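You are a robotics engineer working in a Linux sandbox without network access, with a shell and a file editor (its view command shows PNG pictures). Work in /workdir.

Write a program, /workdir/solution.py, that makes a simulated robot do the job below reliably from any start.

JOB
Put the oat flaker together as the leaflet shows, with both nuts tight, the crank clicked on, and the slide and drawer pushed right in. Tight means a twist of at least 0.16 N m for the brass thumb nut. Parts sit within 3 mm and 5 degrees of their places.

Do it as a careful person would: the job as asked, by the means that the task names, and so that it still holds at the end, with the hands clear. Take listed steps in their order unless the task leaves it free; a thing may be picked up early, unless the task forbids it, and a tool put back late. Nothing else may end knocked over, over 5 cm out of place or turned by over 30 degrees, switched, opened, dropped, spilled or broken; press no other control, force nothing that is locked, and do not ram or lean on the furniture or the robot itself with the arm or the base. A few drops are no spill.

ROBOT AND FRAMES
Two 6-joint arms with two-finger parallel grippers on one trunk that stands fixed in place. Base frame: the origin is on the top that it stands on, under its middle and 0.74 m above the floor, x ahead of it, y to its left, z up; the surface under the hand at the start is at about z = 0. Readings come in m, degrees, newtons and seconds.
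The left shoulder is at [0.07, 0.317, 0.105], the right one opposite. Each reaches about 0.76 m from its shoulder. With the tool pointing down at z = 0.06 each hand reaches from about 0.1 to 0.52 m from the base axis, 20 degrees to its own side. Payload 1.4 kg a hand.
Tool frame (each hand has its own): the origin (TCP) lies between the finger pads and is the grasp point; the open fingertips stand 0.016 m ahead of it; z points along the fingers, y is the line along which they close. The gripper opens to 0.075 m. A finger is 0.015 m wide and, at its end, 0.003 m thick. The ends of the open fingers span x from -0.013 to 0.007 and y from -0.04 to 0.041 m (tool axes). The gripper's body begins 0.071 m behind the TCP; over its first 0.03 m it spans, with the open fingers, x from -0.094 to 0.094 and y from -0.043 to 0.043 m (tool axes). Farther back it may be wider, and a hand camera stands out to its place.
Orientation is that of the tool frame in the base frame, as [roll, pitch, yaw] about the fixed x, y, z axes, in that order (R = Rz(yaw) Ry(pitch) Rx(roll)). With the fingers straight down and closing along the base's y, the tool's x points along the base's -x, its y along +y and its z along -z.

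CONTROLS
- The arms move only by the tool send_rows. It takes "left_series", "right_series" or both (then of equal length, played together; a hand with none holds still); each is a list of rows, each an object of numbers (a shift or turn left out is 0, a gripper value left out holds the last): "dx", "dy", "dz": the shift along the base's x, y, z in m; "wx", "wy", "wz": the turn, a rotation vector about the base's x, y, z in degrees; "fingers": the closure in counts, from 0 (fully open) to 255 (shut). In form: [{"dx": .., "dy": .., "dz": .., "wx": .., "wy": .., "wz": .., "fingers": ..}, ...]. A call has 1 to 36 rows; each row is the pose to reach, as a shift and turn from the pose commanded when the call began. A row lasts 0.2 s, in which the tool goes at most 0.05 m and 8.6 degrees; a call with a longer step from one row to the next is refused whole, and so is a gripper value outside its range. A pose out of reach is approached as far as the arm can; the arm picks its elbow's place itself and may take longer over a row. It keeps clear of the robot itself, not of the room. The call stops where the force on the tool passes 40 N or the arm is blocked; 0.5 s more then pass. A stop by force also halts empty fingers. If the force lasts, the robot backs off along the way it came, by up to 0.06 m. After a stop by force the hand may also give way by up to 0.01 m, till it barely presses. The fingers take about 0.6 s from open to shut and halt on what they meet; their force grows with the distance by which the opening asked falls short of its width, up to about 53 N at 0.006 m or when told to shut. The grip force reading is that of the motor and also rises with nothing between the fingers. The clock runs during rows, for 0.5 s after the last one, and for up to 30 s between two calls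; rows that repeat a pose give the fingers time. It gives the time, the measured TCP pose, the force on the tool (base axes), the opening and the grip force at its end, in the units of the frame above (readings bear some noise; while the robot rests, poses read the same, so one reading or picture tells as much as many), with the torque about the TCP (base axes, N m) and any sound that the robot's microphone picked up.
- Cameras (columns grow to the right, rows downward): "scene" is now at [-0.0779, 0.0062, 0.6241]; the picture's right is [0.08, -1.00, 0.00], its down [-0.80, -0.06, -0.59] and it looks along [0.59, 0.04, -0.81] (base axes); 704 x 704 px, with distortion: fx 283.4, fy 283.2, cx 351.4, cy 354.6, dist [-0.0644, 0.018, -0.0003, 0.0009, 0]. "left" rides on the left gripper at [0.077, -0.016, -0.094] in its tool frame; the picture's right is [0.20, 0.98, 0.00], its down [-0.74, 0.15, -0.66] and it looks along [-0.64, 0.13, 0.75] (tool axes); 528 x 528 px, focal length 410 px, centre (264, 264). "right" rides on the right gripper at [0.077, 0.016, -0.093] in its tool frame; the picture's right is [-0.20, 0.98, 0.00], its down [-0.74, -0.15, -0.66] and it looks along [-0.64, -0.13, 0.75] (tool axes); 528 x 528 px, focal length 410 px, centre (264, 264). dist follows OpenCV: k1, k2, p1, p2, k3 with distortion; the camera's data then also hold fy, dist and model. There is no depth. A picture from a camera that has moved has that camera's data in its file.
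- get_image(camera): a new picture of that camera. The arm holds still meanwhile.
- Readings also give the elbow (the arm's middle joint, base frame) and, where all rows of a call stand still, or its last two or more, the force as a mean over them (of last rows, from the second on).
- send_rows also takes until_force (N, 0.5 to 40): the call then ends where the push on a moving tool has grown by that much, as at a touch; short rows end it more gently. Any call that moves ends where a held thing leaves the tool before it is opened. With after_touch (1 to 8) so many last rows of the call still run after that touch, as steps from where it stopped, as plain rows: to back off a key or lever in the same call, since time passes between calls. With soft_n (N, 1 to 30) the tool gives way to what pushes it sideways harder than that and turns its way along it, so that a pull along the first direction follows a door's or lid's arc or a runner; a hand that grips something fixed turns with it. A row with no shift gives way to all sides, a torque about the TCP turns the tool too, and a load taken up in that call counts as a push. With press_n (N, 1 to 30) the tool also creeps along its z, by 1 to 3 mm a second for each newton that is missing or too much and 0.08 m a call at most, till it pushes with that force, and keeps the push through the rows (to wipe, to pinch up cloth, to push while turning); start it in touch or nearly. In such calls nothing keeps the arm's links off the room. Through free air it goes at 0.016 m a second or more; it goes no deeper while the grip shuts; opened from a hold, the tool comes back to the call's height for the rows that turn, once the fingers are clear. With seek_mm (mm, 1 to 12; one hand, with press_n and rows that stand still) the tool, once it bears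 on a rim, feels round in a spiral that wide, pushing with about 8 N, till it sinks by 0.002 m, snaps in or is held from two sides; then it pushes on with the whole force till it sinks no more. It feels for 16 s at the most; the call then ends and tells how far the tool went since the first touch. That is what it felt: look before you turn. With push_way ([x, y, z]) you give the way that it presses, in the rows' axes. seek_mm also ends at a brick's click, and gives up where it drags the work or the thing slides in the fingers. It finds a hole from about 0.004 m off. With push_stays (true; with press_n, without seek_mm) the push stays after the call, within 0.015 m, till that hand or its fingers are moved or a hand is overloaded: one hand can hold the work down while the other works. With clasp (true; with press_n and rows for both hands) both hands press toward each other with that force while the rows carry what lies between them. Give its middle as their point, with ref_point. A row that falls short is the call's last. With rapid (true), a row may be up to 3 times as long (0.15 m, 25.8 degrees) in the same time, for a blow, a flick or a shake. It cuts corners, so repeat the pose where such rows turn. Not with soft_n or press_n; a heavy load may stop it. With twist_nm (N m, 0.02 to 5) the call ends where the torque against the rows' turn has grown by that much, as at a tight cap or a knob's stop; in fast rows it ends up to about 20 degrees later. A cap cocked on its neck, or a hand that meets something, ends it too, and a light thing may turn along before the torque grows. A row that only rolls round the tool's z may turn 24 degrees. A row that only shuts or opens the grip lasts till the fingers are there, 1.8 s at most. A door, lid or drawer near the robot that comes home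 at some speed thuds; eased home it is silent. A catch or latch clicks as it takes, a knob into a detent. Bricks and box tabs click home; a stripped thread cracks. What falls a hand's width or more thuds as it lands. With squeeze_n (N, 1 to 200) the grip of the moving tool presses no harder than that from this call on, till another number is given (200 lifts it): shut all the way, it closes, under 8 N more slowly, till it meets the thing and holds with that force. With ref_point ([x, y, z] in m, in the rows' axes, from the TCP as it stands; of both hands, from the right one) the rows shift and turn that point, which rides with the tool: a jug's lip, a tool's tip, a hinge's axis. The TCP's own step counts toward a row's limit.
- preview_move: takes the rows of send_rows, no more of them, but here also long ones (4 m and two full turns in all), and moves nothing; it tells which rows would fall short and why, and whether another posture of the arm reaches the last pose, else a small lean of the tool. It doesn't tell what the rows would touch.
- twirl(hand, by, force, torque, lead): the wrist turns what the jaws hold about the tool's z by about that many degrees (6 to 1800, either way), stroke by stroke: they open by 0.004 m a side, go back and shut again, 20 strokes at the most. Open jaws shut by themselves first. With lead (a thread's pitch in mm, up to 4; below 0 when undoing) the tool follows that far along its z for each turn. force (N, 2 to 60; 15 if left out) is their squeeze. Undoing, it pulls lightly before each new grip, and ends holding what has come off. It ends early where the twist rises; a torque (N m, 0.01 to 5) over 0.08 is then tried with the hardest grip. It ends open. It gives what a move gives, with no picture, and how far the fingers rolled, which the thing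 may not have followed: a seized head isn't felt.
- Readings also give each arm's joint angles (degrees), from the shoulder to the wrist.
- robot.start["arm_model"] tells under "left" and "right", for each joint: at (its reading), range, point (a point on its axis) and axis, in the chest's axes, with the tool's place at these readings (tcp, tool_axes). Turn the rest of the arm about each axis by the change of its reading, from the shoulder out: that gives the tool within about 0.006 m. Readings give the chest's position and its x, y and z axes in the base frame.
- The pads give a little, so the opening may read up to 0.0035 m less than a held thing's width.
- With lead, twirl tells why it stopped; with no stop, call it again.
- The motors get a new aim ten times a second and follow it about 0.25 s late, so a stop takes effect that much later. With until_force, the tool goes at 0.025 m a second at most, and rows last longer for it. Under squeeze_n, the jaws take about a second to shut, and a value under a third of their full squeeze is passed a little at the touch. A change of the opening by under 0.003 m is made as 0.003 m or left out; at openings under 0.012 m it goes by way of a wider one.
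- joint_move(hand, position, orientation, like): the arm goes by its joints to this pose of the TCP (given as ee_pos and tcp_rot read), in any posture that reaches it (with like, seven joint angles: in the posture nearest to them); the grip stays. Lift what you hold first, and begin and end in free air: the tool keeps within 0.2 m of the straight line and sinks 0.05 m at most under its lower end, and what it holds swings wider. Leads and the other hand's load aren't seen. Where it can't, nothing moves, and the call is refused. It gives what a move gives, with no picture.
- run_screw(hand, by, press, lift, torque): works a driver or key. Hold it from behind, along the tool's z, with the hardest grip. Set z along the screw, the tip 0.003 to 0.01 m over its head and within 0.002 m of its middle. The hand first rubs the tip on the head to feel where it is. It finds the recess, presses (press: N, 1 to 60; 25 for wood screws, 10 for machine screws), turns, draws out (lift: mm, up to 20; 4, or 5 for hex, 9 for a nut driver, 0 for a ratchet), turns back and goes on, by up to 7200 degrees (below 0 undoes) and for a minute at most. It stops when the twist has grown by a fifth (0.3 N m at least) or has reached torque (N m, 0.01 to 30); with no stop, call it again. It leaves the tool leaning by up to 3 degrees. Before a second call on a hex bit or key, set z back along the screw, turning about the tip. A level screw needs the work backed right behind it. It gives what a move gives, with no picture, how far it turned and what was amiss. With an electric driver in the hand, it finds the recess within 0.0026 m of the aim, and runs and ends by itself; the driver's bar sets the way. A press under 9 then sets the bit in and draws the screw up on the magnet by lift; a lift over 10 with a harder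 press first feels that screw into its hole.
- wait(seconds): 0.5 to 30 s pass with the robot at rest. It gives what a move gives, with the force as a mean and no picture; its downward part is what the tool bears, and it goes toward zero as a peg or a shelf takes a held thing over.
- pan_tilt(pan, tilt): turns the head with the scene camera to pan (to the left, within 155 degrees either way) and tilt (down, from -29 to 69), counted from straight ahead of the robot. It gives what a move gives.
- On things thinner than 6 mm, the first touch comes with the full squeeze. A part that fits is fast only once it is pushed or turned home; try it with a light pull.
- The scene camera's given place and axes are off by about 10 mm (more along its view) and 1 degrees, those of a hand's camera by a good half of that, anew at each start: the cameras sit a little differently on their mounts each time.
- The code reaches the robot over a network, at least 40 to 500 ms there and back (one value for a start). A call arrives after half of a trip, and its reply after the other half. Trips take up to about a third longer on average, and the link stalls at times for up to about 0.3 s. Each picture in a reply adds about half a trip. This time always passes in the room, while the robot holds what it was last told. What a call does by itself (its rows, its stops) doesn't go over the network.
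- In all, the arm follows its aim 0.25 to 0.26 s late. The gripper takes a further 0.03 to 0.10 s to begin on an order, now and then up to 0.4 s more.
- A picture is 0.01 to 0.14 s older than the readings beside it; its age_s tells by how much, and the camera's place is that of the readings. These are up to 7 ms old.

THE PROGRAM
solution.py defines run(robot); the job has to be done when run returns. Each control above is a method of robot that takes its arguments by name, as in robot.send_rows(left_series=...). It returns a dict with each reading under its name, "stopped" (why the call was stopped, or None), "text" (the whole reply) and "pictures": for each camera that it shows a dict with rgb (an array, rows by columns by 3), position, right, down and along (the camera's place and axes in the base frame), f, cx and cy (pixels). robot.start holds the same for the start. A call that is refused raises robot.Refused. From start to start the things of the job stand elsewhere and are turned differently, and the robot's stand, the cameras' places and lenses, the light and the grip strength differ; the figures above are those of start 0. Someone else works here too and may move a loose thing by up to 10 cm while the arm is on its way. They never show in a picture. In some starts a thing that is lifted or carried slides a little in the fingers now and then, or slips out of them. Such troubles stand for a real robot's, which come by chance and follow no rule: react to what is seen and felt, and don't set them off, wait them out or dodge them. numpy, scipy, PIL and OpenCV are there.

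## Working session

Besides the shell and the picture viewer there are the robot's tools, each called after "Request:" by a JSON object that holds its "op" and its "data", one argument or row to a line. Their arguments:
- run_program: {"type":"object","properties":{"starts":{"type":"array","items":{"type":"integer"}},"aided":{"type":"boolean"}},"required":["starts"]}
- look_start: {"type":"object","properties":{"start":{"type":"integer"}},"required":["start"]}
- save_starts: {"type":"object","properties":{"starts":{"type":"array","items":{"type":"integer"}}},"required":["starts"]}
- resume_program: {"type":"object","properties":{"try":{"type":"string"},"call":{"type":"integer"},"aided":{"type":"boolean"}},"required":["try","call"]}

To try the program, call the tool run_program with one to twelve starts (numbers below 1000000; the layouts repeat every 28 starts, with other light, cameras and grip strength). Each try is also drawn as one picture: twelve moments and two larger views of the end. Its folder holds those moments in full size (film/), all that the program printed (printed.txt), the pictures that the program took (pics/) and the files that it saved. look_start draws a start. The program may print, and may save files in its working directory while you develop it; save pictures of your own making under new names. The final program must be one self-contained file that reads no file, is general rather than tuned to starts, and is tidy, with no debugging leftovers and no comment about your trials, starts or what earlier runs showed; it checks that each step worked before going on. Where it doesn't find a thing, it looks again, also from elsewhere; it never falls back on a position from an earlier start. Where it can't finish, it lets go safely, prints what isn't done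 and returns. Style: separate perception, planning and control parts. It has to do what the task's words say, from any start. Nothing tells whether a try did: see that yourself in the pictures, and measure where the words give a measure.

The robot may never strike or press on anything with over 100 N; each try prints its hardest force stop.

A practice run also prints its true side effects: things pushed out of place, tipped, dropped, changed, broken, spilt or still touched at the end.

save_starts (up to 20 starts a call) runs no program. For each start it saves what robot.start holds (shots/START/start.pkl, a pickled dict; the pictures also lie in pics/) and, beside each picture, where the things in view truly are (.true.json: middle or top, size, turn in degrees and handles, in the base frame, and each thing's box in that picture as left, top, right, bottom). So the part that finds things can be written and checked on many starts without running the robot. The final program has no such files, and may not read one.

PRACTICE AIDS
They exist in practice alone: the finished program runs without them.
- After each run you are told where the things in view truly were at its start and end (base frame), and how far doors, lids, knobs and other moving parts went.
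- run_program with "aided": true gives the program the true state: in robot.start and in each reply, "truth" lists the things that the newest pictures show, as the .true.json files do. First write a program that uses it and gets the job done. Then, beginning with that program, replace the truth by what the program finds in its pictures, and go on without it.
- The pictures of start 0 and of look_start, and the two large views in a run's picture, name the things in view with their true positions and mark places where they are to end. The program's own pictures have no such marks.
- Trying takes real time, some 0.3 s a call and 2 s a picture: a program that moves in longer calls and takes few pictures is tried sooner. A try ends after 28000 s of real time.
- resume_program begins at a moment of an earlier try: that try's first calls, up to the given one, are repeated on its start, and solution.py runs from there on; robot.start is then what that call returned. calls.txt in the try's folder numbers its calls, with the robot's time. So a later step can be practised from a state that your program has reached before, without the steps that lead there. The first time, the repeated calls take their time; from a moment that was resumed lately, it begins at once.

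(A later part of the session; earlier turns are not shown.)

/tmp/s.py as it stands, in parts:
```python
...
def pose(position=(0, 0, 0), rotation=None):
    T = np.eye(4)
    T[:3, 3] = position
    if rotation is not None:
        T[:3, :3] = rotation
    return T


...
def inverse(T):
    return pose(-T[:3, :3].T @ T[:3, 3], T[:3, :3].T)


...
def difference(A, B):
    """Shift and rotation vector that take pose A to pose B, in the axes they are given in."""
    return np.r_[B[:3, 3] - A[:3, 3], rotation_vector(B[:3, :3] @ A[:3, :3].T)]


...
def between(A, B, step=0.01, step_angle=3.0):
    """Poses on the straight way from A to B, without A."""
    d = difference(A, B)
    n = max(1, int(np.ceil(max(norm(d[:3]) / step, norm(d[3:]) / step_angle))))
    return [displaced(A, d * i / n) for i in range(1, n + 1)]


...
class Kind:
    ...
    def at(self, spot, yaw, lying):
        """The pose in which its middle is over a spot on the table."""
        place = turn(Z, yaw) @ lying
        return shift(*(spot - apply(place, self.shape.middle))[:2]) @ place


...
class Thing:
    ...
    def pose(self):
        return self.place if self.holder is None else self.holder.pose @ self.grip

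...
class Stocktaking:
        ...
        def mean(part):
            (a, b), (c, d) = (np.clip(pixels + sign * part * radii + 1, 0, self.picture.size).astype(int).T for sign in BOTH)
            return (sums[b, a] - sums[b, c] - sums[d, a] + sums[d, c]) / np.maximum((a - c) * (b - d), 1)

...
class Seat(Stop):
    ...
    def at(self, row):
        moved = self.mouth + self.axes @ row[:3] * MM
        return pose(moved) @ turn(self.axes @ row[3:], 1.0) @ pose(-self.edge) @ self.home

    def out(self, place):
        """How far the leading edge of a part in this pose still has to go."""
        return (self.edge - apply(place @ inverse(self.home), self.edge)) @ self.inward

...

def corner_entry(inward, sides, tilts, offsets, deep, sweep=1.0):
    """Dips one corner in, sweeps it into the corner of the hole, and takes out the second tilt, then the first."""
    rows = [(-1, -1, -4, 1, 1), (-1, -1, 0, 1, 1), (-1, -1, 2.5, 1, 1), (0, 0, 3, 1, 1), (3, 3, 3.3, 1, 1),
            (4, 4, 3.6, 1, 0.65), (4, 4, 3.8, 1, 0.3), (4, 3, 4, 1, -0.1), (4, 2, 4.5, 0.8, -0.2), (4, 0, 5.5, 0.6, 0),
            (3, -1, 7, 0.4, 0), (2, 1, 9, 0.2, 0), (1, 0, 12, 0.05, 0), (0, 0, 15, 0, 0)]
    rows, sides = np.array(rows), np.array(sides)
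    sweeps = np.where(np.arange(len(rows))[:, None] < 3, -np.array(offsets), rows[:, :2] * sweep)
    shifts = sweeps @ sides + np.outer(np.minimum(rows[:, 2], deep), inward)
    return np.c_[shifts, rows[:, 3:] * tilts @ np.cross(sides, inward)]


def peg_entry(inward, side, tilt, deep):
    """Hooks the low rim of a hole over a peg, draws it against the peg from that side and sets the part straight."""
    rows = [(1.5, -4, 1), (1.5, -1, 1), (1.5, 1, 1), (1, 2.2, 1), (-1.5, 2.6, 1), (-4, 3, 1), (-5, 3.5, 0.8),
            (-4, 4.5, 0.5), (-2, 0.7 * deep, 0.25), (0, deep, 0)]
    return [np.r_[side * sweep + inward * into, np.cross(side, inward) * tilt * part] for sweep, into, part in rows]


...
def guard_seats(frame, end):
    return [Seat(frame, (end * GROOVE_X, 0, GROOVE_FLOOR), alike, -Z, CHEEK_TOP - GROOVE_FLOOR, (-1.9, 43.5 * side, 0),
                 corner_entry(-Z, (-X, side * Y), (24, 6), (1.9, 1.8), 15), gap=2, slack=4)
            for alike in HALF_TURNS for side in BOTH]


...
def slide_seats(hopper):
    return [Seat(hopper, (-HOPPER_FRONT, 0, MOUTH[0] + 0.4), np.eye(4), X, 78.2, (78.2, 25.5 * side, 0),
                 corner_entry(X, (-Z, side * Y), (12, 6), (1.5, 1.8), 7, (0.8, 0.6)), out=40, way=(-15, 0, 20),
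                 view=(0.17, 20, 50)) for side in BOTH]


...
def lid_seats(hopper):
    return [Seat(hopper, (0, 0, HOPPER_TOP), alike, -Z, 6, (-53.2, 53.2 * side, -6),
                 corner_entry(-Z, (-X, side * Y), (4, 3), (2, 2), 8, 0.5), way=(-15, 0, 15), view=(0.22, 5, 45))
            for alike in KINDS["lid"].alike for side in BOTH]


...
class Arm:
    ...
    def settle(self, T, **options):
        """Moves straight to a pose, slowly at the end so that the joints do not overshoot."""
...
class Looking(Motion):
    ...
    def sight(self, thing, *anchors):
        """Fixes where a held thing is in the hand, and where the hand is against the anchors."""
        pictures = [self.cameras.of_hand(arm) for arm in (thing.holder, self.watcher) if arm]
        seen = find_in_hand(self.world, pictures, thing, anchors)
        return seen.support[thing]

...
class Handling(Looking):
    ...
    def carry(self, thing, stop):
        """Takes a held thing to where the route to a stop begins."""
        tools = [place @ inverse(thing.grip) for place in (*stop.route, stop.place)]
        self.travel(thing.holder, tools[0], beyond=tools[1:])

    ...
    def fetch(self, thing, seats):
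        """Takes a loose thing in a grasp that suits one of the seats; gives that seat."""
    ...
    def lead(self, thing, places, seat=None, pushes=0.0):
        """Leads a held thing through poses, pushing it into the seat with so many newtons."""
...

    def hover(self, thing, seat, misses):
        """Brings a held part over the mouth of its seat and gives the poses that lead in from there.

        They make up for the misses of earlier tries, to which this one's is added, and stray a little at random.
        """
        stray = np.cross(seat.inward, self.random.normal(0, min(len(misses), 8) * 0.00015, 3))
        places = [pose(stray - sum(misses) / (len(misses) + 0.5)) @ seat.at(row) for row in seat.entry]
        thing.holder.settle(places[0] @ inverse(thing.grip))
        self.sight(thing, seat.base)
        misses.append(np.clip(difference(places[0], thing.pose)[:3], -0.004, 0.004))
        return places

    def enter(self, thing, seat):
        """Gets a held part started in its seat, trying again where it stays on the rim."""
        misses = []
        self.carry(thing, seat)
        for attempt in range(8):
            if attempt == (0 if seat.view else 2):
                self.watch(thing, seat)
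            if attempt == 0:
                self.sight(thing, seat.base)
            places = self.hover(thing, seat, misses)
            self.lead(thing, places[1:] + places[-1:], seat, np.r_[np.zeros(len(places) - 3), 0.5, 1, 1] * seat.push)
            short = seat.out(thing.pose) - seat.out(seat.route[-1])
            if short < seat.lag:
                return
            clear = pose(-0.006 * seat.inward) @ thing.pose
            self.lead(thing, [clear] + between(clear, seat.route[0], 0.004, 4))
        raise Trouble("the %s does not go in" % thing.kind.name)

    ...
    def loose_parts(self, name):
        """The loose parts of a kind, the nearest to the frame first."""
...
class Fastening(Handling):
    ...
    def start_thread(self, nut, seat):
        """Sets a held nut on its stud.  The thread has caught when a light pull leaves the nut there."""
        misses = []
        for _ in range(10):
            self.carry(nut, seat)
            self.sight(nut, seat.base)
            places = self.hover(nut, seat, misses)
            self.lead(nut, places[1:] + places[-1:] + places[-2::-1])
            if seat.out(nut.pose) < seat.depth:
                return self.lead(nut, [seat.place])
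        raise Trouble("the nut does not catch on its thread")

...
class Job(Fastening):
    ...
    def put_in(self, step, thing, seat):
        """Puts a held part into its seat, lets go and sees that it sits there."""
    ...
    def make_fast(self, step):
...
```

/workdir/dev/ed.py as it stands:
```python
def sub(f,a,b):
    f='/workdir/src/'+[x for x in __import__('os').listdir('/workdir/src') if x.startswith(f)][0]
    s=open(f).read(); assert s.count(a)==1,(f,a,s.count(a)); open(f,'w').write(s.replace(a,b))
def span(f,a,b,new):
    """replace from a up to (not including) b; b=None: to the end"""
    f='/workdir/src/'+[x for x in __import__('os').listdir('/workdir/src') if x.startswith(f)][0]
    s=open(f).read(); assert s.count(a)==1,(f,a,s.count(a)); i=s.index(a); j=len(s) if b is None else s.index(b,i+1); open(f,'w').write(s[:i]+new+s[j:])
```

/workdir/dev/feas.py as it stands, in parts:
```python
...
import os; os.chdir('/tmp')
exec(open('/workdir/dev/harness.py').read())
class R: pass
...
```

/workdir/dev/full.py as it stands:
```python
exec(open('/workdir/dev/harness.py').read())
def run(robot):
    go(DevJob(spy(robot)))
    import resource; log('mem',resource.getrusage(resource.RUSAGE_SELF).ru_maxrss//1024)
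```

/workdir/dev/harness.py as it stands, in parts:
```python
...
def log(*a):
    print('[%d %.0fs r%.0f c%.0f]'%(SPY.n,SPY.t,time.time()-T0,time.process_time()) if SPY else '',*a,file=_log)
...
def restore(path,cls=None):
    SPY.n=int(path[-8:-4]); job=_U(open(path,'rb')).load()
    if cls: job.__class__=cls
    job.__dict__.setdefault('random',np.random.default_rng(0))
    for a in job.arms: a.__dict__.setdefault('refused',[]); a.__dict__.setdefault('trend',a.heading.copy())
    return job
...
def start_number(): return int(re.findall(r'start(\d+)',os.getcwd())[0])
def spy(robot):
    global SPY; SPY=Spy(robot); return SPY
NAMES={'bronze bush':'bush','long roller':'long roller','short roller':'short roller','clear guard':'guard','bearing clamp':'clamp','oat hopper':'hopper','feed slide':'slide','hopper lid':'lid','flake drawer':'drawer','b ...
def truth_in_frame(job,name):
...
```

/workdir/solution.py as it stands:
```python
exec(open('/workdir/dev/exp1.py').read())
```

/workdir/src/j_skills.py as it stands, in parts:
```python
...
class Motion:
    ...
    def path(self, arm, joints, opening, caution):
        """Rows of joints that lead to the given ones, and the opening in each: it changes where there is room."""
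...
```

```bash
cd /workdir; cat > /tmp/e.py <<'EOF'
exec(open('/workdir/dev/ed.py').read())
span('h_s','def corner_entry(','def peg_entry','''def corner_entry(inward, sides, tilts, offsets, deep, scales):
    """Dips one corner in, sweeps it into the corner of the hole, and takes out the second tilt, then the first.

    The third tilt, about the way in, keeps the far corner off the wall till it has dipped in as well.
    """
    rows = np.array([(0, 0, -4, 1, 1, 1), (0, 0, 0, 1, 1, 1), (0, 0, 2.5, 1, 1, 1), (0, 0, 3, 1, 1, 1), (3, 3, 3.3, 1, 1, 1),
                     (4, 4, 3.6, 1, 0.65, 0.85), (4, 4, 3.8, 1, 0.3, 0.7), (4, 3, 4, 1, -0.1, 0.5), (4, 2, 4.5, 0.8, -0.2, 0),
                     (4, 0, 5.5, 0.6, 0, 0), (3, -1, 7, 0.4, 0, 0), (2, 1, 9, 0.2, 0, 0), (1, 0, 12, 0.05, 0, 0),
                     (0, 0, 15, 0, 0, 0)])
    shifts = np.minimum(rows[:, :3] * scales, [np.inf, np.inf, deep])
    shifts[:3, :2] -= offsets
    axes = np.vstack([np.cross(sides, inward), np.cross(sides[1], sides[0])])
    return np.c_[shifts @ np.vstack([sides, inward]), rows[:, 3:] * tilts @ axes]


''')
sub('h_s','(24, 6), (1.9, 1.8), 15), gap=2','(24, 6, 2.2), (3.3, 1.8), 15, (1, 1, 1.35)), gap=2')
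sub('h_s','(12, 6), (1.5, 1.8), 7, (0.8, 0.6))','(12, 6, 0), (1.5, 1.8), 7, (0.8, 0.6, 1))')
sub('h_s','(4, 3), (2, 2), 8, 0.5), way=(-15, 0, 15), view=(0.22, 5, 45))','(4, 3, 0), (2, 2), 8, (0.5, 0.5, 1)), way=(-15, 0, 15),\n                 view=(0.22, 5, 45))')
span('k_','    def hover(self','    def enter(self','''    def hover(self, thing, seat, misses):
        """Brings a held part over the mouth of its seat and gives the poses that lead in from there.

        They make up for a part of what the arm has missed by, and stray the more the more tries have failed.
        """
        stray = np.cross(seat.inward, self.random.normal(0, min(len(misses), 6) * 0.0003, 3))
        places = [pose(stray) @ seat.at(row) for row in seat.entry]
        thing.holder.settle(places[0] @ inverse(thing.grip))
        self.sight(thing, seat.base)
        miss = np.clip(difference(places[0], thing.pose)[:3], -0.004, 0.004)
        misses.append(miss - seat.inward * (miss @ seat.inward))
        log("hover", difference(places[0], thing.pose) * U, stray * 1e3)  #D
        return [pose(-0.5 * np.mean(misses, 0)) @ place for place in places[1:]]

''')
sub('k_','''self.lead(thing, places[1:] + places[-1:], seat, np.r_[np.zeros(len(places) - 3), 0.5, 1, 1] * seat.push)''',
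'''self.lead(thing, places + places[-1:], seat, np.r_[np.zeros(len(places) - 2), 0.5, 1, 1] * seat.push)''')
sub('l_','''self.lead(nut, places[1:] + places[-1:] + places[-2::-1])''','''self.lead(nut, places + places[::-1] + [pose(-0.004 * seat.inward) @ places[0]])''')
EOF
python3 /tmp/e.py; python3 dev/build.py /tmp/s.py; cat > dev/exp1.py <<'EOF'
exec(open('/workdir/dev/harness.py').read())
def run(robot):
    robot=spy(robot); s=restore(ck('049','long roller'))
    try:
      for step in s.steps[6:8]:
        seats=step.seats(s.world)
        g=s.loose_parts('guard')[0]; seat=s.fetch(g,seats); s.carry(g,seat); s.sight(g,seat.base); res=[]
        for tr in range(10):
            places=s.hover(g,seat,[])
            s.lead(g,places+places[-1:],seat,np.zeros(len(places)+1))
            short=seat.out(g.pose)-seat.out(seat.route[-1]); res.append(round(short*1e3))
            log('entered',difference(seat.route[-1],g.pose)*U)
            up=pose(-(0.006+max(0,0.015-short))*seat.inward)@g.pose
            s.lead(g,between(g.pose,up,0.006)+between(up,seat.route[0],0.004,4))
        print(step.title,g.holder.side,res)
        s.put_in(step,g,seat); s.make_fast(step)
    except Exception: log(traceback.format_exc())
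EOF
cat >> dev/harness.py <<'EOF'
def ck(run,title):
    d='/workdir/runs/%s_start%d'%(run,start_number())
    n=int([l for l in open(d+'/log.txt') if 'CHECKPOINT '+title in l][0][1:].split()[0]); return '%s/ck%04d.pkl'%(d,n)
EOF
```

```text
undefined set()
unused defs set()
unused globals set()
set-only attrs set()
unused local resting {'_place'}
lines 2915 long [1936]
```

Request:
{"op": "resume_program", "data": {
  "try": "049_start54",
  "call": 281
}}

```text
start 54: the program ran to its end; ended at 767 s after 135 calls; force stops 0; side effects: none; picture: runs/054_start54/film.png
truly, at the start (base frame, m): bronze bush middle [0.226, 0.059, 0.011], turned -57.0 degrees; bronze bush middle [0.484, 0.429, 0.011], turned 124.0 degrees; bronze bush middle [0.475, -0.043, 0.011], turned 42.0 degrees; bronze bush middle [0.116, -0.108, 0.011], turned 48.0 degrees; long roller middle [0.407, 0.265, 0.024], turned 155.0 degrees; short roller middle [0.466, 0.244, 0.024], turned -25.0 degrees; clear guard middle [0.251, 0.233, 0.035], turned -67.0 degrees; bearing clamp middle [0.125, 0.183, 0.012], turned -15.0 degrees; clear guard middle [0.295, 0.252, 0.035], turned -67.0 degrees; bearing clamp middle [0.286, 0.417, 0.012], turned 124.0 degrees; oat hopper middle [0.565, -0.153, 0.056], turned -165.0 degrees; feed slide middle [0.323, -0.259, 0.009], turned -84.0 degrees; hopper lid middle [0.462, -0.449, 0.02], turned 107.0 degrees; flake drawer middle [0.205, -0.414, 0.029], turned -61.0 degrees; brass thumb nut middle [0.307, -0.154, 0.008], turned -99.0 degrees; brass thumb nut middle [0.187, -0.244, 0.008], turned 19.0 degrees
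truly, at the end (base frame, m): bronze bush middle [0.365, 0.051, 0.119], turned -90.0 degrees; bronze bush middle [0.335, 0.051, 0.119], turned 90.0 degrees; bronze bush middle [0.335, -0.051, 0.119], turned -90.0 degrees; bronze bush middle [0.365, -0.051, 0.119], turned -90.0 degrees; long roller middle [0.335, -0.007, 0.118], turned 0.0 degrees; short roller middle [0.365, 0.0, 0.118], turned 0.0 degrees; clear guard middle [0.388, 0.0, 0.108], turned -90.0 degrees; bearing clamp middle [0.125, 0.183, 0.012], turned -15.0 degrees; clear guard middle [0.312, 0.0, 0.108], turned -90.0 degrees; oat hopper middle [0.565, -0.153, 0.056], turned -165.0 degrees; feed slide middle [0.323, -0.259, 0.009], turned -84.0 degrees; hopper lid middle [0.462, -0.449, 0.02], turned 107.0 degrees; flake drawer middle [0.205, -0.414, 0.029], turned -61.0 degrees; brass thumb nut middle [0.307, -0.154, 0.008], turned -99.0 degrees; brass thumb nut middle [0.187, -0.244, 0.008], turned 19.0 degrees; flaker crank middle [0.415, -0.164, 0.01], turned 6.0 degrees
back guard left [1, 1, 1, 3, 1, 2, 2, 2, 3, 3]
front guard left [1, 2, 2, 2, 1, 14, 2, 3, 1, 14]
```

Request:
{"op": "resume_program", "data": {
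  "try": "049_start50",
  "call": 216
}}

```text
start 50: the program ran to its end; ended at 536 s after 139 calls; force stops 0; side effects: none; picture: runs/055_start50/film.png
truly, at the start (base frame, m): bronze bush middle [0.203, -0.058, 0.011], turned -176.0 degrees; bronze bush middle [0.23, -0.005, 0.011], turned 175.0 degrees; bronze bush middle [0.247, 0.176, 0.011], turned -107.0 degrees; bronze bush middle [0.52, 0.221, 0.011], turned -124.0 degrees; long roller middle [0.381, 0.204, 0.024], turned 166.0 degrees; short roller middle [0.443, 0.194, 0.024], turned -14.0 degrees; clear guard middle [0.266, 0.352, 0.035], turned -102.0 degrees; bearing clamp middle [0.381, 0.401, 0.012], turned -144.0 degrees; clear guard middle [0.313, 0.343, 0.035], turned -102.0 degrees; oat hopper middle [0.542, -0.027, 0.056], turned -169.0 degrees; feed slide middle [0.394, -0.327, 0.009], turned 54.0 degrees; hopper lid middle [0.594, -0.292, 0.02], turned -117.0 degrees; flake drawer middle [0.189, -0.414, 0.029], turned -139.0 degrees; brass thumb nut middle [0.226, -0.117, 0.008], turned -152.0 degrees; brass thumb nut middle [0.243, -0.163, 0.008], turned 83.0 degrees; flaker crank middle [0.386, -0.181, 0.01], turned -6.0 degrees
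truly, at the end (base frame, m): bronze bush middle [0.365, -0.051, 0.119], turned 90.0 degrees; bronze bush middle [0.365, 0.051, 0.119], turned -90.0 degrees; bronze bush middle [0.335, 0.051, 0.119], turned -90.0 degrees; bronze bush middle [0.335, -0.051, 0.119], turned -90.0 degrees; long roller middle [0.335, -0.007, 0.119], turned 0.0 degrees; short roller middle [0.365, 0.0, 0.118], turned 0.0 degrees; clear guard middle [0.312, 0.0, 0.108], turned 90.0 degrees; bearing clamp middle [0.381, 0.401, 0.012], turned -144.0 degrees; clear guard middle [0.388, 0.0, 0.108], turned 90.0 degrees; oat hopper middle [0.542, -0.027, 0.056], turned -169.0 degrees; feed slide middle [0.394, -0.327, 0.009], turned 54.0 degrees; hopper lid middle [0.594, -0.292, 0.02], turned -117.0 degrees; flake drawer middle [0.189, -0.414, 0.029], turned -139.0 degrees; brass thumb nut middle [0.226, -0.117, 0.008], turned -152.0 degrees; brass thumb nut middle [0.243, -0.163, 0.008], turned 83.0 degrees; flaker crank middle [0.386, -0.181, 0.01], turned -6.0 degrees
back guard left [15, 1, 3, 2, 2, 2, 1, 2, 2, 15]
front guard left [2, 1, 1, 14, 1, 2, 13, 14, 13, 13]
```

```bash
cd /workdir; cat > /tmp/e.py <<'EOF'
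exec(open('/workdir/dev/ed.py').read())
span('h_s','    rows = np.array([(0, 0, -4, 1, 1, 1)','    shifts = np.minimum','''    rows = np.array([(0, 0, -4, 1, 1, 1), (0, 0, 0, 1, 1, 1), (0, 0, 2.5, 1, 1, 1), (0, 0, 3, 1, 1, 1),
                     (3, 3, 3.3, 1, 1, 1), (4, 4, 3.6, 1, 0.65, 0.85), (4, 4, 3.8, 1, 0.3, 0.7), (4, 3, 4, 1, -0.1, 0.5),
                     (4, 2, 4.5, 0.8, -0.2, 0), (4, 0, 5.5, 0.6, 0, 0), (3, -1, 7, 0.4, 0, 0), (2, 1, 9, 0.2, 0, 0),
                     (1, 0, 12, 0.05, 0, 0), (0, 0, 15, 0, 0, 0)])
''')
EOF
python3 /tmp/e.py; python3 dev/build.py; cp -r src snap/s12; cp dev/full.py dev/exp1.py; echo "exec(open('/workdir/dev/exp1.py').read())" > dev/loader.py; grep -n "log(\|show(\|#D" solution.py | head; python3 -c "
import time; t=time.time(); exec(open('/workdir/solution.py').read()); print(time.time()-t)"
```

```text
undefined set()
unused defs set()
unused globals set()
set-only attrs set()
unused local resting {'_place'}
lines 2915 long []
720:        logs = np.log(cv2.GaussianBlur(self.rgb, (0, 0), 0.9) + 10)
1.7848753929138184
```

Request:
{"op": "run_program", "data": {
  "starts": [56,57,58,59,60,61,62,63,64,65,67,68]
}}

```text
start 56: the program ran to its end; ended at 3873 s after 1982 calls; force stops 0; side effects: none; picture: runs/056_start56/film.png
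truly, at the start (base frame, m): bronze bush middle [0.239, 0.005, 0.011], turned -32.0 degrees; bronze bush middle [0.336, 0.433, 0.011], turned -167.0 degrees; bronze bush middle [0.25, 0.19, 0.011], turned -81.0 degrees; bronze bush middle [0.273, 0.601, 0.011], turned -26.0 degrees; long roller middle [0.386, 0.261, 0.024], turned -168.0 degrees; short roller middle [0.446, 0.28, 0.024], turned 12.0 degrees; clear guard middle [0.22, 0.431, 0.035], turned -99.0 degrees; bearing clamp middle [0.472, 0.466, 0.012], turned -42.0 degrees; clear guard middle [0.267, 0.423, 0.035], turned -99.0 degrees; bearing clamp middle [0.296, 0.317, 0.012], turned 73.0 degrees; oat hopper middle [0.539, 0.021, 0.056], turned -166.0 degrees; feed slide middle [0.234, -0.181, 0.009], turned 147.0 degrees; hopper lid middle [0.536, -0.271, 0.02], turned -86.0 degrees; flake drawer middle [0.227, -0.362, 0.029], turned 21.0 degrees; brass thumb nut middle [0.119, -0.019, 0.008], turned 84.0 degrees; brass thumb nut middle [0.139, -0.115, 0.008], turned 13.0 degrees
truly, at the end (base frame, m): bronze bush middle [0.365, 0.101, 0.119], turned 90.0 degrees; bronze bush middle [0.334, 0.101, 0.119], turned -90.0 degrees; bronze bush middle [0.365, -0.001, 0.119], turned -90.0 degrees; bronze bush middle [0.335, -0.001, 0.119], turned -90.0 degrees; long roller middle [0.334, 0.045, 0.118], turned 1.0 degrees; short roller middle [0.365, 0.05, 0.118], turned 180.0 degrees; clear guard middle [0.312, 0.05, 0.108], turned 90.0 degrees; bearing clamp middle [0.349, -0.001, 0.136], turned -90.0 degrees; clear guard middle [0.388, 0.05, 0.108], turned 90.0 degrees; bearing clamp middle [0.349, 0.101, 0.136], turned 90.0 degrees; oat hopper middle [0.196, -0.086, 0.056], turned 35.0 degrees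; feed slide middle [0.235, -0.183, 0.009], turned 146.0 degrees; hopper lid middle [0.536, -0.271, 0.02], turned -86.0 degrees; flake drawer middle [0.227, -0.362, 0.029], turned 21.0 degrees; brass thumb nut middle [0.35, 0.101, 0.156], turned 89.0 degrees; brass thumb nut middle [0.35, -0.001, 0.156], turned 20.0 degrees
Gave up: no hopper is to be found.
Not done: hopper, slide, drawer, lid.

start 57: the program ran to its end; ended at 1400 s after 789 calls; force stops 0; side effects: none; picture: runs/056_start57/film.png
truly, at the start (base frame, m): bronze bush middle [0.482, -0.019, 0.011], turned -1.0 degrees; bronze bush middle [0.478, 0.14, 0.011], turned -65.0 degrees; bronze bush middle [0.494, 0.08, 0.011], turned 53.0 degrees; bronze bush middle [0.23, 0.149, 0.011], turned 110.0 degrees; long roller middle [0.443, 0.306, 0.024], turned 172.0 degrees; short roller middle [0.506, 0.304, 0.024], turned -8.0 degrees; clear guard middle [0.272, 0.337, 0.035], turned -120.0 degrees; bearing clamp middle [0.295, 0.553, 0.012], turned 78.0 degrees; clear guard middle [0.313, 0.312, 0.035], turned -120.0 degrees; oat hopper middle [0.602, -0.169, 0.056], turned -155.0 degrees; feed slide middle [0.305, -0.265, 0.009], turned 64.0 degrees; hopper lid middle [0.469, -0.355, 0.02], turned 15.0 degrees; flake drawer middle [0.291, -0.402, 0.029], turned -6.0 degrees; brass thumb nut middle [0.198, 0.009, 0.008], turned 67.0 degrees; brass thumb nut middle [0.157, -0.102, 0.008], turned -155.0 degrees; flaker crank middle [0.43, -0.092, 0.01], turned -8.0 degrees
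truly, at the end (base frame, m): bronze bush middle [0.365, -0.001, 0.119], turned 90.0 degrees; bronze bush middle [0.334, -0.001, 0.119], turned -91.0 degrees; bronze bush middle [0.365, 0.101, 0.119], turned 90.0 degrees; long roller middle [0.334, 0.045, 0.118], turned -1.0 degrees; short roller middle [0.365, 0.05, 0.118], turned 0.0 degrees; clear guard middle [0.312, 0.05, 0.108], turned 90.0 degrees; bearing clamp middle [0.35, 0.102, 0.136], turned 90.0 degrees; bearing clamp middle [0.349, -0.001, 0.136], turned 90.0 degrees; oat hopper middle [0.35, 0.051, 0.188], turned -90.0 degrees; feed slide middle [0.339, 0.051, 0.167], turned -90.0 degrees; hopper lid middle [0.35, 0.05, 0.257], turned 90.0 degrees; flake drawer middle [0.33, 0.051, 0.047], turned -90.0 degrees; brass thumb nut middle [0.35, 0.101, 0.156], turned 94.0 degrees; brass thumb nut middle [0.35, -0.001, 0.156], turned -135.0 degrees; flaker crank middle [0.333, -0.065, 0.081], turned 178.0 degrees; follower middle [0.275, -0.925, 0.02], turned -90.0 degrees
The flaker is put together.

start 58: the program ran to its end; ended at 1622 s after 892 calls; force stops 0; side effects: none; picture: runs/056_start58/film.png
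truly, at the start (base frame, m): bronze bush middle [0.253, 0.35, 0.011], turned 179.0 degrees; bronze bush middle [0.375, 0.101, 0.011], turned 162.0 degrees; bronze bush middle [0.543, -0.052, 0.011], turned 138.0 degrees; bronze bush middle [0.332, 0.191, 0.011], turned -159.0 degrees; long roller middle [0.447, 0.164, 0.024], turned -175.0 degrees; short roller middle [0.509, 0.175, 0.024], turned 5.0 degrees; clear guard middle [0.144, 0.173, 0.035], turned -67.0 degrees; bearing clamp middle [0.472, 0.325, 0.012], turned -74.0 degrees; clear guard middle [0.189, 0.191, 0.035], turned -67.0 degrees; bearing clamp middle [0.398, 0.438, 0.012], turned 29.0 degrees; oat hopper middle [0.548, -0.17, 0.056], turned 90.0 degrees; feed slide middle [0.223, -0.275, 0.009], turned 95.0 degrees; hopper lid middle [0.524, -0.327, 0.02], turned -76.0 degrees; flake drawer middle [0.387, -0.501, 0.029], turned 70.0 degrees; brass thumb nut middle [0.212, -0.052, 0.008], turned -133.0 degrees; brass thumb nut middle [0.232, -0.185, 0.008], turned 75.0 degrees
truly, at the end (base frame, m): bronze bush middle [0.366, 0.001, 0.119], turned -90.0 degrees; bronze bush middle [0.334, 0.001, 0.119], turned -90.0 degrees; long roller middle [0.334, -0.056, 0.118], turned 0.0 degrees; short roller middle [0.366, -0.05, 0.118], turned 0.0 degrees; clear guard middle [0.312, -0.05, 0.108], turned -90.0 degrees; bearing clamp middle [0.35, 0.001, 0.136], turned -90.0 degrees; bearing clamp middle [0.349, -0.101, 0.136], turned 90.0 degrees; oat hopper middle [0.35, -0.049, 0.188], turned -90.0 degrees; feed slide middle [0.339, -0.049, 0.167], turned -90.0 degrees; hopper lid middle [0.35, -0.049, 0.257], turned 0.0 degrees; flake drawer middle [0.33, -0.051, 0.047], turned -90.0 degrees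; brass thumb nut middle [0.35, 0.001, 0.156], turned 176.0 degrees; flaker crank middle [0.335, -0.165, 0.081], turned 174.0 degrees
The flaker is put together.

start 59: the program ran to its end; ended at 1612 s after 914 calls; force stops 1, the hardest at 47 N; side effects: none; picture: runs/056_start59/film.png
truly, at the start (base frame, m): bronze bush middle [0.231, 0.101, 0.011], turned 2.0 degrees; bronze bush middle [0.238, 0.043, 0.011], turned 104.0 degrees; bronze bush middle [0.496, 0.362, 0.011], turned -56.0 degrees; bronze bush middle [0.27, 0.147, 0.011], turned -83.0 degrees; long roller middle [0.429, 0.231, 0.024], turned 160.0 degrees; short roller middle [0.49, 0.216, 0.024], turned -20.0 degrees; clear guard middle [0.249, 0.31, 0.035], turned -68.0 degrees; bearing clamp middle [0.289, 0.431, 0.012], turned -130.0 degrees; clear guard middle [0.293, 0.328, 0.035], turned -68.0 degrees; bearing clamp middle [0.248, 0.22, 0.012], turned 113.0 degrees; oat hopper middle [0.507, -0.072, 0.056], turned -128.0 degrees; feed slide middle [0.276, -0.275, 0.009], turned 111.0 degrees; hopper lid middle [0.505, -0.328, 0.02], turned -69.0 degrees; flake drawer middle [0.285, -0.456, 0.029], turned 150.0 degrees; brass thumb nut middle [0.18, -0.137, 0.008], turned -107.0 degrees; brass thumb nut middle [0.102, -0.177, 0.008], turned -73.0 degrees
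truly, at the end (base frame, m): long roller middle [0.334, -0.005, 0.118], turned 0.0 degrees; short roller middle [0.365, -0.001, 0.118], turned 0.0 degrees; bearing clamp middle [0.349, -0.051, 0.136], turned -90.0 degrees; clear guard middle [0.312, 0.0, 0.108], turned -90.0 degrees; bearing clamp middle [0.349, 0.051, 0.136], turned 90.0 degrees; oat hopper middle [0.349, 0.001, 0.188], turned -90.0 degrees; feed slide middle [0.338, 0.002, 0.167], turned -90.0 degrees; hopper lid middle [0.349, 0.001, 0.257], turned 0.0 degrees; flake drawer middle [0.33, 0.0, 0.047], turned -90.0 degrees; brass thumb nut middle [0.35, 0.051, 0.156], turned -98.0 degrees; brass thumb nut middle [0.35, -0.051, 0.156], turned 122.0 degrees; flaker crank middle [0.335, -0.115, 0.081], turned 179.0 degrees; follower middle [0.275, -0.975, 0.02], turned -90.0 degrees
The flaker is put together.

start 60: the program ran to its end; ended at 1782 s after 1082 calls; force stops 0; side effects: none; picture: runs/056_start60/film.png
truly, at the start (base frame, m): bronze bush middle [0.165, -0.062, 0.011], turned 7.0 degrees; bronze bush middle [0.406, 0.225, 0.011], turned -166.0 degrees; bronze bush middle [0.258, 0.507, 0.011], turned 101.0 degrees; bronze bush middle [0.282, 0.255, 0.011], turned -60.0 degrees; long roller middle [0.38, 0.374, 0.024], turned 165.0 degrees; short roller middle [0.442, 0.363, 0.024], turned -15.0 degrees; clear guard middle [0.215, 0.378, 0.035], turned -70.0 degrees; bearing clamp middle [0.368, 0.537, 0.012], turned -116.0 degrees; clear guard middle [0.26, 0.395, 0.035], turned -70.0 degrees; bearing clamp middle [0.449, 0.638, 0.012], turned -30.0 degrees; oat hopper middle [0.594, 0.029, 0.056], turned 141.0 degrees; feed slide middle [0.268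, -0.197, 0.009], turned -59.0 degrees; hopper lid middle [0.482, -0.396, 0.02], turned 178.0 degrees; flake drawer middle [0.246, -0.364, 0.029], turned 143.0 degrees; brass thumb nut middle [0.308, -0.024, 0.008], turned 177.0 degrees; brass thumb nut middle [0.248, -0.046, 0.008], turned -76.0 degrees
truly, at the end (base frame, m): bronze bush middle [0.334, 0.049, 0.119], turned 90.0 degrees; long roller middle [0.334, 0.095, 0.118], turned 0.0 degrees; short roller middle [0.365, 0.099, 0.118], turned 0.0 degrees; clear guard middle [0.312, 0.1, 0.108], turned 90.0 degrees; bearing clamp middle [0.349, 0.152, 0.136], turned -90.0 degrees; bearing clamp middle [0.349, 0.049, 0.136], turned -90.0 degrees; oat hopper middle [0.35, 0.101, 0.188], turned -90.0 degrees; feed slide middle [0.337, 0.101, 0.167], turned -90.0 degrees; hopper lid middle [0.35, 0.1, 0.257], turned -90.0 degrees; flake drawer middle [0.33, 0.099, 0.047], turned -90.0 degrees; brass thumb nut middle [0.35, 0.151, 0.156], turned 178.0 degrees; brass thumb nut middle [0.35, 0.049, 0.156], turned -73.0 degrees; flaker crank middle [0.334, -0.015, 0.081], turned 1.0 degrees; slotted block middle [0.235, 0.386, 0.009], turned -70.0 degrees; follower middle [0.275, -0.875, 0.02], turned -90.0 degrees; follower middle [0.365, -0.91, 0.02], turned -90.0 degrees
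solution.py:1598: RuntimeWarning: invalid value encountered in divide
  moved[..., :3, 3] += part * norm(self.way) * ways / np.linalg.norm(ways, axis=-1, keepdims=True)
The flaker is put together.

start 61: the program ran to its end; ended at 1260 s after 772 calls; force stops 0; side effects: none; picture: runs/056_start61/film.png
truly, at the start (base frame, m): bronze bush middle [0.141, 0.125, 0.011], turned 119.0 degrees; bronze bush middle [0.196, 0.124, 0.011], turned -42.0 degrees; bronze bush middle [0.46, 0.024, 0.011], turned -19.0 degrees; bronze bush middle [0.52, 0.269, 0.011], turned 163.0 degrees; long roller middle [0.379, 0.205, 0.024], turned 170.0 degrees; short roller middle [0.441, 0.2, 0.024], turned -10.0 degrees; clear guard middle [0.254, 0.311, 0.035], turned -116.0 degrees; bearing clamp middle [0.522, 0.086, 0.012], turned -7.0 degrees; clear guard middle [0.297, 0.29, 0.035], turned -116.0 degrees; bearing clamp middle [0.486, 0.455, 0.012], turned -92.0 degrees; oat hopper middle [0.609, -0.131, 0.056], turned 101.0 degrees; feed slide middle [0.39, -0.192, 0.009], turned -82.0 degrees; hopper lid middle [0.534, -0.346, 0.02], turned -87.0 degrees; flake drawer middle [0.367, -0.449, 0.029], turned 60.0 degrees; brass thumb nut middle [0.247, -0.266, 0.008], turned -16.0 degrees; brass thumb nut middle [0.14, -0.185, 0.008], turned -161.0 degrees
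truly, at the end (base frame, m): bronze bush middle [0.365, 0.051, 0.119], turned 90.0 degrees; bronze bush middle [0.334, -0.051, 0.119], turned 90.0 degrees; long roller middle [0.334, -0.006, 0.118], turned 0.0 degrees; short roller middle [0.365, 0.001, 0.118], turned 0.0 degrees; clear guard middle [0.312, 0.0, 0.108], turned 90.0 degrees; bearing clamp middle [0.349, 0.051, 0.136], turned 90.0 degrees; bearing clamp middle [0.349, -0.051, 0.136], turned -90.0 degrees; oat hopper middle [0.351, -0.001, 0.188], turned -90.0 degrees; feed slide middle [0.339, -0.001, 0.167], turned -90.0 degrees; hopper lid middle [0.351, -0.001, 0.257], turned 0.0 degrees; flake drawer middle [0.33, -0.001, 0.047], turned -90.0 degrees; brass thumb nut middle [0.35, -0.051, 0.156], turned -35.0 degrees; brass thumb nut middle [0.35, 0.051, 0.156], turned -157.0 degrees; flaker crank middle [0.334, -0.115, 0.081], turned 6.0 degrees; follower middle [0.275, -0.975, 0.02], turned -90.0 degrees
The flaker is put together.

start 62: the program ran to its end; ended at 2872 s after 1520 calls; force stops 0; side effects: none; picture: runs/056_start62/film.png
truly, at the start (base frame, m): bronze bush middle [0.233, 0.066, 0.011], turned 162.0 degrees; bronze bush middle [0.414, 0.45, 0.011], turned -173.0 degrees; bronze bush middle [0.122, 0.205, 0.011], turned -66.0 degrees; bronze bush middle [0.235, 0.236, 0.011], turned -50.0 degrees; long roller middle [0.433, 0.16, 0.024], turned -165.0 degrees; short roller middle [0.492, 0.182, 0.024], turned 15.0 degrees; clear guard middle [0.277, 0.367, 0.035], turned -114.0 degrees; clear guard middle [0.321, 0.348, 0.035], turned -114.0 degrees; bearing clamp middle [0.472, 0.496, 0.012], turned -176.0 degrees; oat hopper middle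 [0.522, -0.16, 0.056], turned -5.0 degrees; feed slide middle [0.231, -0.265, 0.009], turned 75.0 degrees; hopper lid middle [0.428, -0.457, 0.02], turned -90.0 degrees; flake drawer middle [0.225, -0.445, 0.029], turned 15.0 degrees; brass thumb nut middle [0.121, -0.002, 0.008], turned -150.0 degrees; brass thumb nut middle [0.164, -0.18, 0.008], turned -147.0 degrees; flaker crank middle [0.296, -0.152, 0.01], turned -6.0 degrees
truly, at the end (base frame, m): bronze bush middle [0.334, -0.051, 0.119], turned 90.0 degrees; bronze bush middle [0.335, 0.051, 0.119], turned -90.0 degrees; bronze bush middle [0.366, -0.051, 0.119], turned -90.0 degrees; long roller middle [0.334, -0.005, 0.118], turned 0.0 degrees; short roller middle [0.365, -0.001, 0.118], turned 0.0 degrees; clear guard middle [0.312, 0.0, 0.108], turned 90.0 degrees; bearing clamp middle [0.35, -0.051, 0.136], turned -90.0 degrees; clear guard middle [0.388, 0.0, 0.108], turned 90.0 degrees; bearing clamp middle [0.349, 0.052, 0.136], turned 90.0 degrees; oat hopper middle [0.351, 0.001, 0.188], turned -90.0 degrees; feed slide middle [0.34, 0.001, 0.167], turned -90.0 degrees; hopper lid middle [0.428, -0.457, 0.02], turned -90.0 degrees; flake drawer middle [0.33, -0.001, 0.047], turned -90.0 degrees; brass thumb nut middle [0.35, 0.051, 0.156], turned -142.0 degrees; brass thumb nut middle [0.35, -0.051, 0.156], turned -148.0 degrees; flaker crank middle [0.334, -0.115, 0.081], turned 0.0 degrees
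Gave up: the drawer does not go right in.
Not done: drawer, lid.

start 63: the program ran to its end; ended at 1456 s after 863 calls; force stops 1, the hardest at 49 N; side effects: none; picture: runs/056_start63/film.png
truly, at the start (base frame, m): bronze bush middle [0.098, 0.179, 0.011], turned 100.0 degrees; bronze bush middle [0.566, -0.071, 0.011], turned 136.0 degrees; bronze bush middle [0.476, -0.144, 0.011], turned -36.0 degrees; bronze bush middle [0.179, 0.03, 0.011], turned -70.0 degrees; long roller middle [0.406, 0.099, 0.024], turned 155.0 degrees; short roller middle [0.465, 0.079, 0.024], turned -25.0 degrees; clear guard middle [0.28, 0.26, 0.035], turned -66.0 degrees; bearing clamp middle [0.446, 0.295, 0.012], turned -116.0 degrees; clear guard middle [0.324, 0.28, 0.035], turned -66.0 degrees; bearing clamp middle [0.188, 0.142, 0.012], turned -34.0 degrees; oat hopper middle [0.573, -0.315, 0.056], turned -139.0 degrees; feed slide middle [0.3, -0.378, 0.009], turned -65.0 degrees; hopper lid middle [0.464, -0.536, 0.02], turned -58.0 degrees; flake drawer middle [0.193, -0.555, 0.029], turned 34.0 degrees; brass thumb nut middle [0.246, -0.184, 0.008], turned -26.0 degrees; brass thumb nut middle [0.277, -0.256, 0.008], turned 108.0 degrees
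truly, at the end (base frame, m): bronze bush middle [0.335, -0.151, 0.119], turned -90.0 degrees; bronze bush middle [0.335, -0.049, 0.119], turned 90.0 degrees; bronze bush middle [0.365, -0.151, 0.119], turned -90.0 degrees; bronze bush middle [0.365, -0.049, 0.119], turned -90.0 degrees; long roller middle [0.335, -0.105, 0.118], turned 0.0 degrees; short roller middle [0.365, -0.1, 0.118], turned 0.0 degrees; clear guard middle [0.388, -0.1, 0.108], turned -90.0 degrees; bearing clamp middle [0.349, -0.15, 0.136], turned 90.0 degrees; clear guard middle [0.312, -0.1, 0.108], turned -90.0 degrees; bearing clamp middle [0.349, -0.048, 0.136], turned -90.0 degrees; oat hopper middle [0.351, -0.099, 0.188], turned -89.0 degrees; feed slide middle [0.339, -0.099, 0.167], turned -90.0 degrees; hopper lid middle [0.464, -0.536, 0.02], turned -58.0 degrees; flake drawer middle [0.33, -0.099, 0.047], turned -90.0 degrees; brass thumb nut middle [0.35, -0.049, 0.156], turned -96.0 degrees; brass thumb nut middle [0.35, -0.151, 0.156], turned 115.0 degrees
Gave up: the right arm has no way there.
Not done: lid.
Could not stand clear: the right arm has no way there.

start 64: the program ran to its end; ended at 1438 s after 728 calls; force stops 0; side effects: flaker drawer is still touched; picture: runs/056_start64/film.png
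truly, at the start (base frame, m): bronze bush middle [0.437, 0.125, 0.011], turned -43.0 degrees; bronze bush middle [0.449, 0.473, 0.011], turned 40.0 degrees; bronze bush middle [0.451, -0.136, 0.011], turned -96.0 degrees; bronze bush middle [0.384, 0.405, 0.011], turned 69.0 degrees; long roller middle [0.393, 0.259, 0.024], turned 160.0 degrees; short roller middle [0.453, 0.244, 0.024], turned -20.0 degrees; clear guard middle [0.236, 0.263, 0.035], turned -60.0 degrees; bearing clamp middle [0.293, 0.396, 0.012], turned -78.0 degrees; clear guard middle [0.277, 0.288, 0.035], turned -60.0 degrees; oat hopper middle [0.589, -0.246, 0.056], turned -78.0 degrees; feed slide middle [0.38, -0.26, 0.009], turned -100.0 degrees; hopper lid middle [0.472, -0.437, 0.02], turned -170.0 degrees; flake drawer middle [0.294, -0.432, 0.029], turned -138.0 degrees; brass thumb nut middle [0.243, -0.241, 0.008], turned -57.0 degrees; brass thumb nut middle [0.188, -0.235, 0.008], turned -80.0 degrees; flaker crank middle [0.306, -0.165, 0.01], turned 6.0 degrees
truly, at the end (base frame, m): long roller middle [0.335, -0.005, 0.118], turned 0.0 degrees; short roller middle [0.365, 0.0, 0.119], turned 0.0 degrees; clear guard middle [0.388, 0.0, 0.108], turned -90.0 degrees; bearing clamp middle [0.35, 0.052, 0.136], turned -90.0 degrees; clear guard middle [0.312, 0.0, 0.109], turned -90.0 degrees; bearing clamp middle [0.349, -0.051, 0.136], turned 90.0 degrees; oat hopper middle [0.35, 0.001, 0.188], turned -90.0 degrees; feed slide middle [0.338, 0.0, 0.167], turned -90.0 degrees; hopper lid middle [0.472, -0.437, 0.02], turned -170.0 degrees; flake drawer middle [0.261, 0.001, 0.043], turned -90.0 degrees; brass thumb nut middle [0.35, 0.051, 0.156], turned -22.0 degrees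; brass thumb nut middle [0.35, -0.051, 0.156], turned -28.0 degrees; flaker crank middle [0.335, -0.115, 0.081], turned 179.0 degrees; slotted block middle [0.25, 0.272, 0.009], turned -59.0 degrees; roller rest middle [0.424, 0.254, 0.012], turned -110.0 degrees; follower middle [0.275, -0.975, 0.02], turned -90.0 degrees
Gave up: the left arm has no way there.
Not done: drawer, lid.
Could not stand clear: the left arm has no way there.

start 65: the program ran to its end; ended at 1791 s after 838 calls; force stops 0; side effects: none; picture: runs/056_start65/film.png
truly, at the start (base frame, m): bronze bush middle [0.431, -0.014, 0.011], turned 15.0 degrees; bronze bush middle [0.305, 0.279, 0.011], turned -137.0 degrees; bronze bush middle [0.151, 0.254, 0.011], turned -170.0 degrees; long roller middle [0.403, 0.285, 0.024], turned -160.0 degrees; short roller middle [0.46, 0.312, 0.024], turned 20.0 degrees; clear guard middle [0.253, 0.402, 0.035], turned -111.0 degrees; bearing clamp middle [0.448, 0.46, 0.012], turned 14.0 degrees; clear guard middle [0.298, 0.385, 0.035], turned -111.0 degrees; bearing clamp middle [0.14, 0.491, 0.012], turned -150.0 degrees; oat hopper middle [0.597, 0.061, 0.056], turned 45.0 degrees; feed slide middle [0.284, -0.229, 0.009], turned 54.0 degrees; hopper lid middle [0.508, -0.235, 0.02], turned 66.0 degrees; flake drawer middle [0.309, -0.385, 0.029], turned 5.0 degrees; brass thumb nut middle [0.188, 0.101, 0.008], turned -28.0 degrees; brass thumb nut middle [0.192, 0.002, 0.008], turned 96.0 degrees; flaker crank middle [0.283, -0.03, 0.01], turned -25.0 degrees
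truly, at the end (base frame, m): bronze bush middle [0.335, 0.049, 0.119], turned -90.0 degrees; long roller middle [0.335, 0.095, 0.118], turned 0.0 degrees; short roller middle [0.365, 0.101, 0.119], turned 0.0 degrees; clear guard middle [0.312, 0.1, 0.108], turned 90.0 degrees; bearing clamp middle [0.35, 0.151, 0.136], turned -90.0 degrees; bearing clamp middle [0.349, 0.049, 0.136], turned 90.0 degrees; oat hopper middle [0.349, 0.1, 0.188], turned -90.0 degrees; feed slide middle [0.337, 0.1, 0.167], turned -90.0 degrees; hopper lid middle [0.348, 0.099, 0.257], turned 90.0 degrees; flake drawer middle [0.33, 0.099, 0.047], turned -90.0 degrees; brass thumb nut middle [0.35, 0.151, 0.156], turned -11.0 degrees; brass thumb nut middle [0.35, 0.049, 0.156], turned 101.0 degrees; flaker crank middle [0.334, -0.015, 0.081], turned 1.0 degrees; follower middle [0.275, -0.875, 0.02], turned -90.0 degrees; slotted block middle [0.273, 0.394, 0.009], turned -111.0 degrees; follower middle [0.365, -0.91, 0.02], turned -90.0 degrees
The flaker is put together.

start 67: the program ran to its end; ended at 1587 s after 874 calls; force stops 0; side effects: none; picture: runs/056_start67/film.png
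truly, at the start (base frame, m): bronze bush middle [0.309, 0.017, 0.011], turned -19.0 degrees; bronze bush middle [0.221, 0.162, 0.011], turned -131.0 degrees; bronze bush middle [0.311, 0.292, 0.011], turned 97.0 degrees; bronze bush middle [0.189, -0.083, 0.011], turned 166.0 degrees; long roller middle [0.445, 0.142, 0.024], turned 177.0 degrees; short roller middle [0.508, 0.144, 0.024], turned -3.0 degrees; clear guard middle [0.328, 0.192, 0.035], turned -107.0 degrees; bearing clamp middle [0.487, 0.301, 0.012], turned 40.0 degrees; clear guard middle [0.374, 0.179, 0.035], turned -107.0 degrees; bearing clamp middle [0.085, 0.141, 0.012], turned 100.0 degrees; oat hopper middle [0.612, -0.171, 0.056], turned 150.0 degrees; feed slide middle [0.403, -0.39, 0.009], turned -144.0 degrees; hopper lid middle [0.59, -0.439, 0.02], turned -69.0 degrees; flake drawer middle [0.193, -0.479, 0.029], turned 145.0 degrees; brass thumb nut middle [0.205, -0.232, 0.008], turned -34.0 degrees; brass thumb nut middle [0.235, -0.179, 0.008], turned -16.0 degrees
truly, at the end (base frame, m): bronze bush middle [0.365, -0.049, 0.119], turned -90.0 degrees; bronze bush middle [0.334, -0.049, 0.119], turned 90.0 degrees; long roller middle [0.335, -0.105, 0.118], turned 0.0 degrees; short roller middle [0.366, -0.1, 0.118], turned 0.0 degrees; clear guard middle [0.312, -0.1, 0.108], turned -90.0 degrees; bearing clamp middle [0.35, -0.15, 0.136], turned -90.0 degrees; bearing clamp middle [0.349, -0.049, 0.136], turned -90.0 degrees; oat hopper middle [0.349, -0.099, 0.188], turned -90.0 degrees; feed slide middle [0.338, -0.098, 0.167], turned -90.0 degrees; hopper lid middle [0.35, -0.099, 0.257], turned 0.0 degrees; flake drawer middle [0.33, -0.101, 0.047], turned -90.0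 degrees; brass thumb nut middle [0.35, -0.049, 0.156], turned -7.0 degrees; flaker crank middle [0.333, -0.215, 0.081], turned 180.0 degrees
The flaker is put together.

start 68: the program ran to its end; ended at 1410 s after 815 calls; force stops 0; side effects: none; picture: runs/056_start68/film.png
truly, at the start (base frame, m): bronze bush middle [0.101, 0.066, 0.011], turned -95.0 degrees; bronze bush middle [0.474, -0.126, 0.011], turned -31.0 degrees; bronze bush middle [0.233, 0.14, 0.011], turned 89.0 degrees; bronze bush middle [0.234, 0.067, 0.011], turned 81.0 degrees; long roller middle [0.403, 0.058, 0.024], turned -145.0 degrees; short roller middle [0.451, 0.098, 0.024], turned 35.0 degrees; clear guard middle [0.365, 0.296, 0.035], turned -79.0 degrees; bearing clamp middle [0.19, 0.229, 0.012], turned -107.0 degrees; clear guard middle [0.412, 0.306, 0.035], turned -79.0 degrees; bearing clamp middle [0.489, 0.359, 0.012], turned -132.0 degrees; oat hopper middle [0.592, -0.155, 0.056], turned -119.0 degrees; feed slide middle [0.338, -0.345, 0.009], turned 100.0 degrees; hopper lid middle [0.582, -0.341, 0.02], turned -35.0 degrees; flake drawer middle [0.382, -0.509, 0.029], turned -126.0 degrees; brass thumb nut middle [0.149, -0.184, 0.008], turned 10.0 degrees; flaker crank middle [0.294, -0.246, 0.01], turned -9.0 degrees
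truly, at the end (base frame, m): bronze bush middle [0.365, -0.049, 0.119], turned -90.0 degrees; bronze bush middle [0.335, -0.049, 0.119], turned 90.0 degrees; long roller middle [0.335, -0.105, 0.118], turned 0.0 degrees; short roller middle [0.365, -0.099, 0.119], turned 0.0 degrees; bearing clamp middle [0.35, -0.048, 0.136], turned -91.0 degrees; clear guard middle [0.312, -0.1, 0.108], turned -90.0 degrees; bearing clamp middle [0.349, -0.151, 0.136], turned -90.0 degrees; oat hopper middle [0.35, -0.099, 0.188], turned -91.0 degrees; feed slide middle [0.338, -0.098, 0.167], turned -91.0 degrees; hopper lid middle [0.35, -0.098, 0.257], turned -1.0 degrees; flake drawer middle [0.33, -0.099, 0.047], turned -90.0 degrees; brass thumb nut middle [0.35, -0.049, 0.156], turned 26.0 degrees; flaker crank middle [0.335, -0.215, 0.081], turned 7.0 degrees
The flaker is put together.
```

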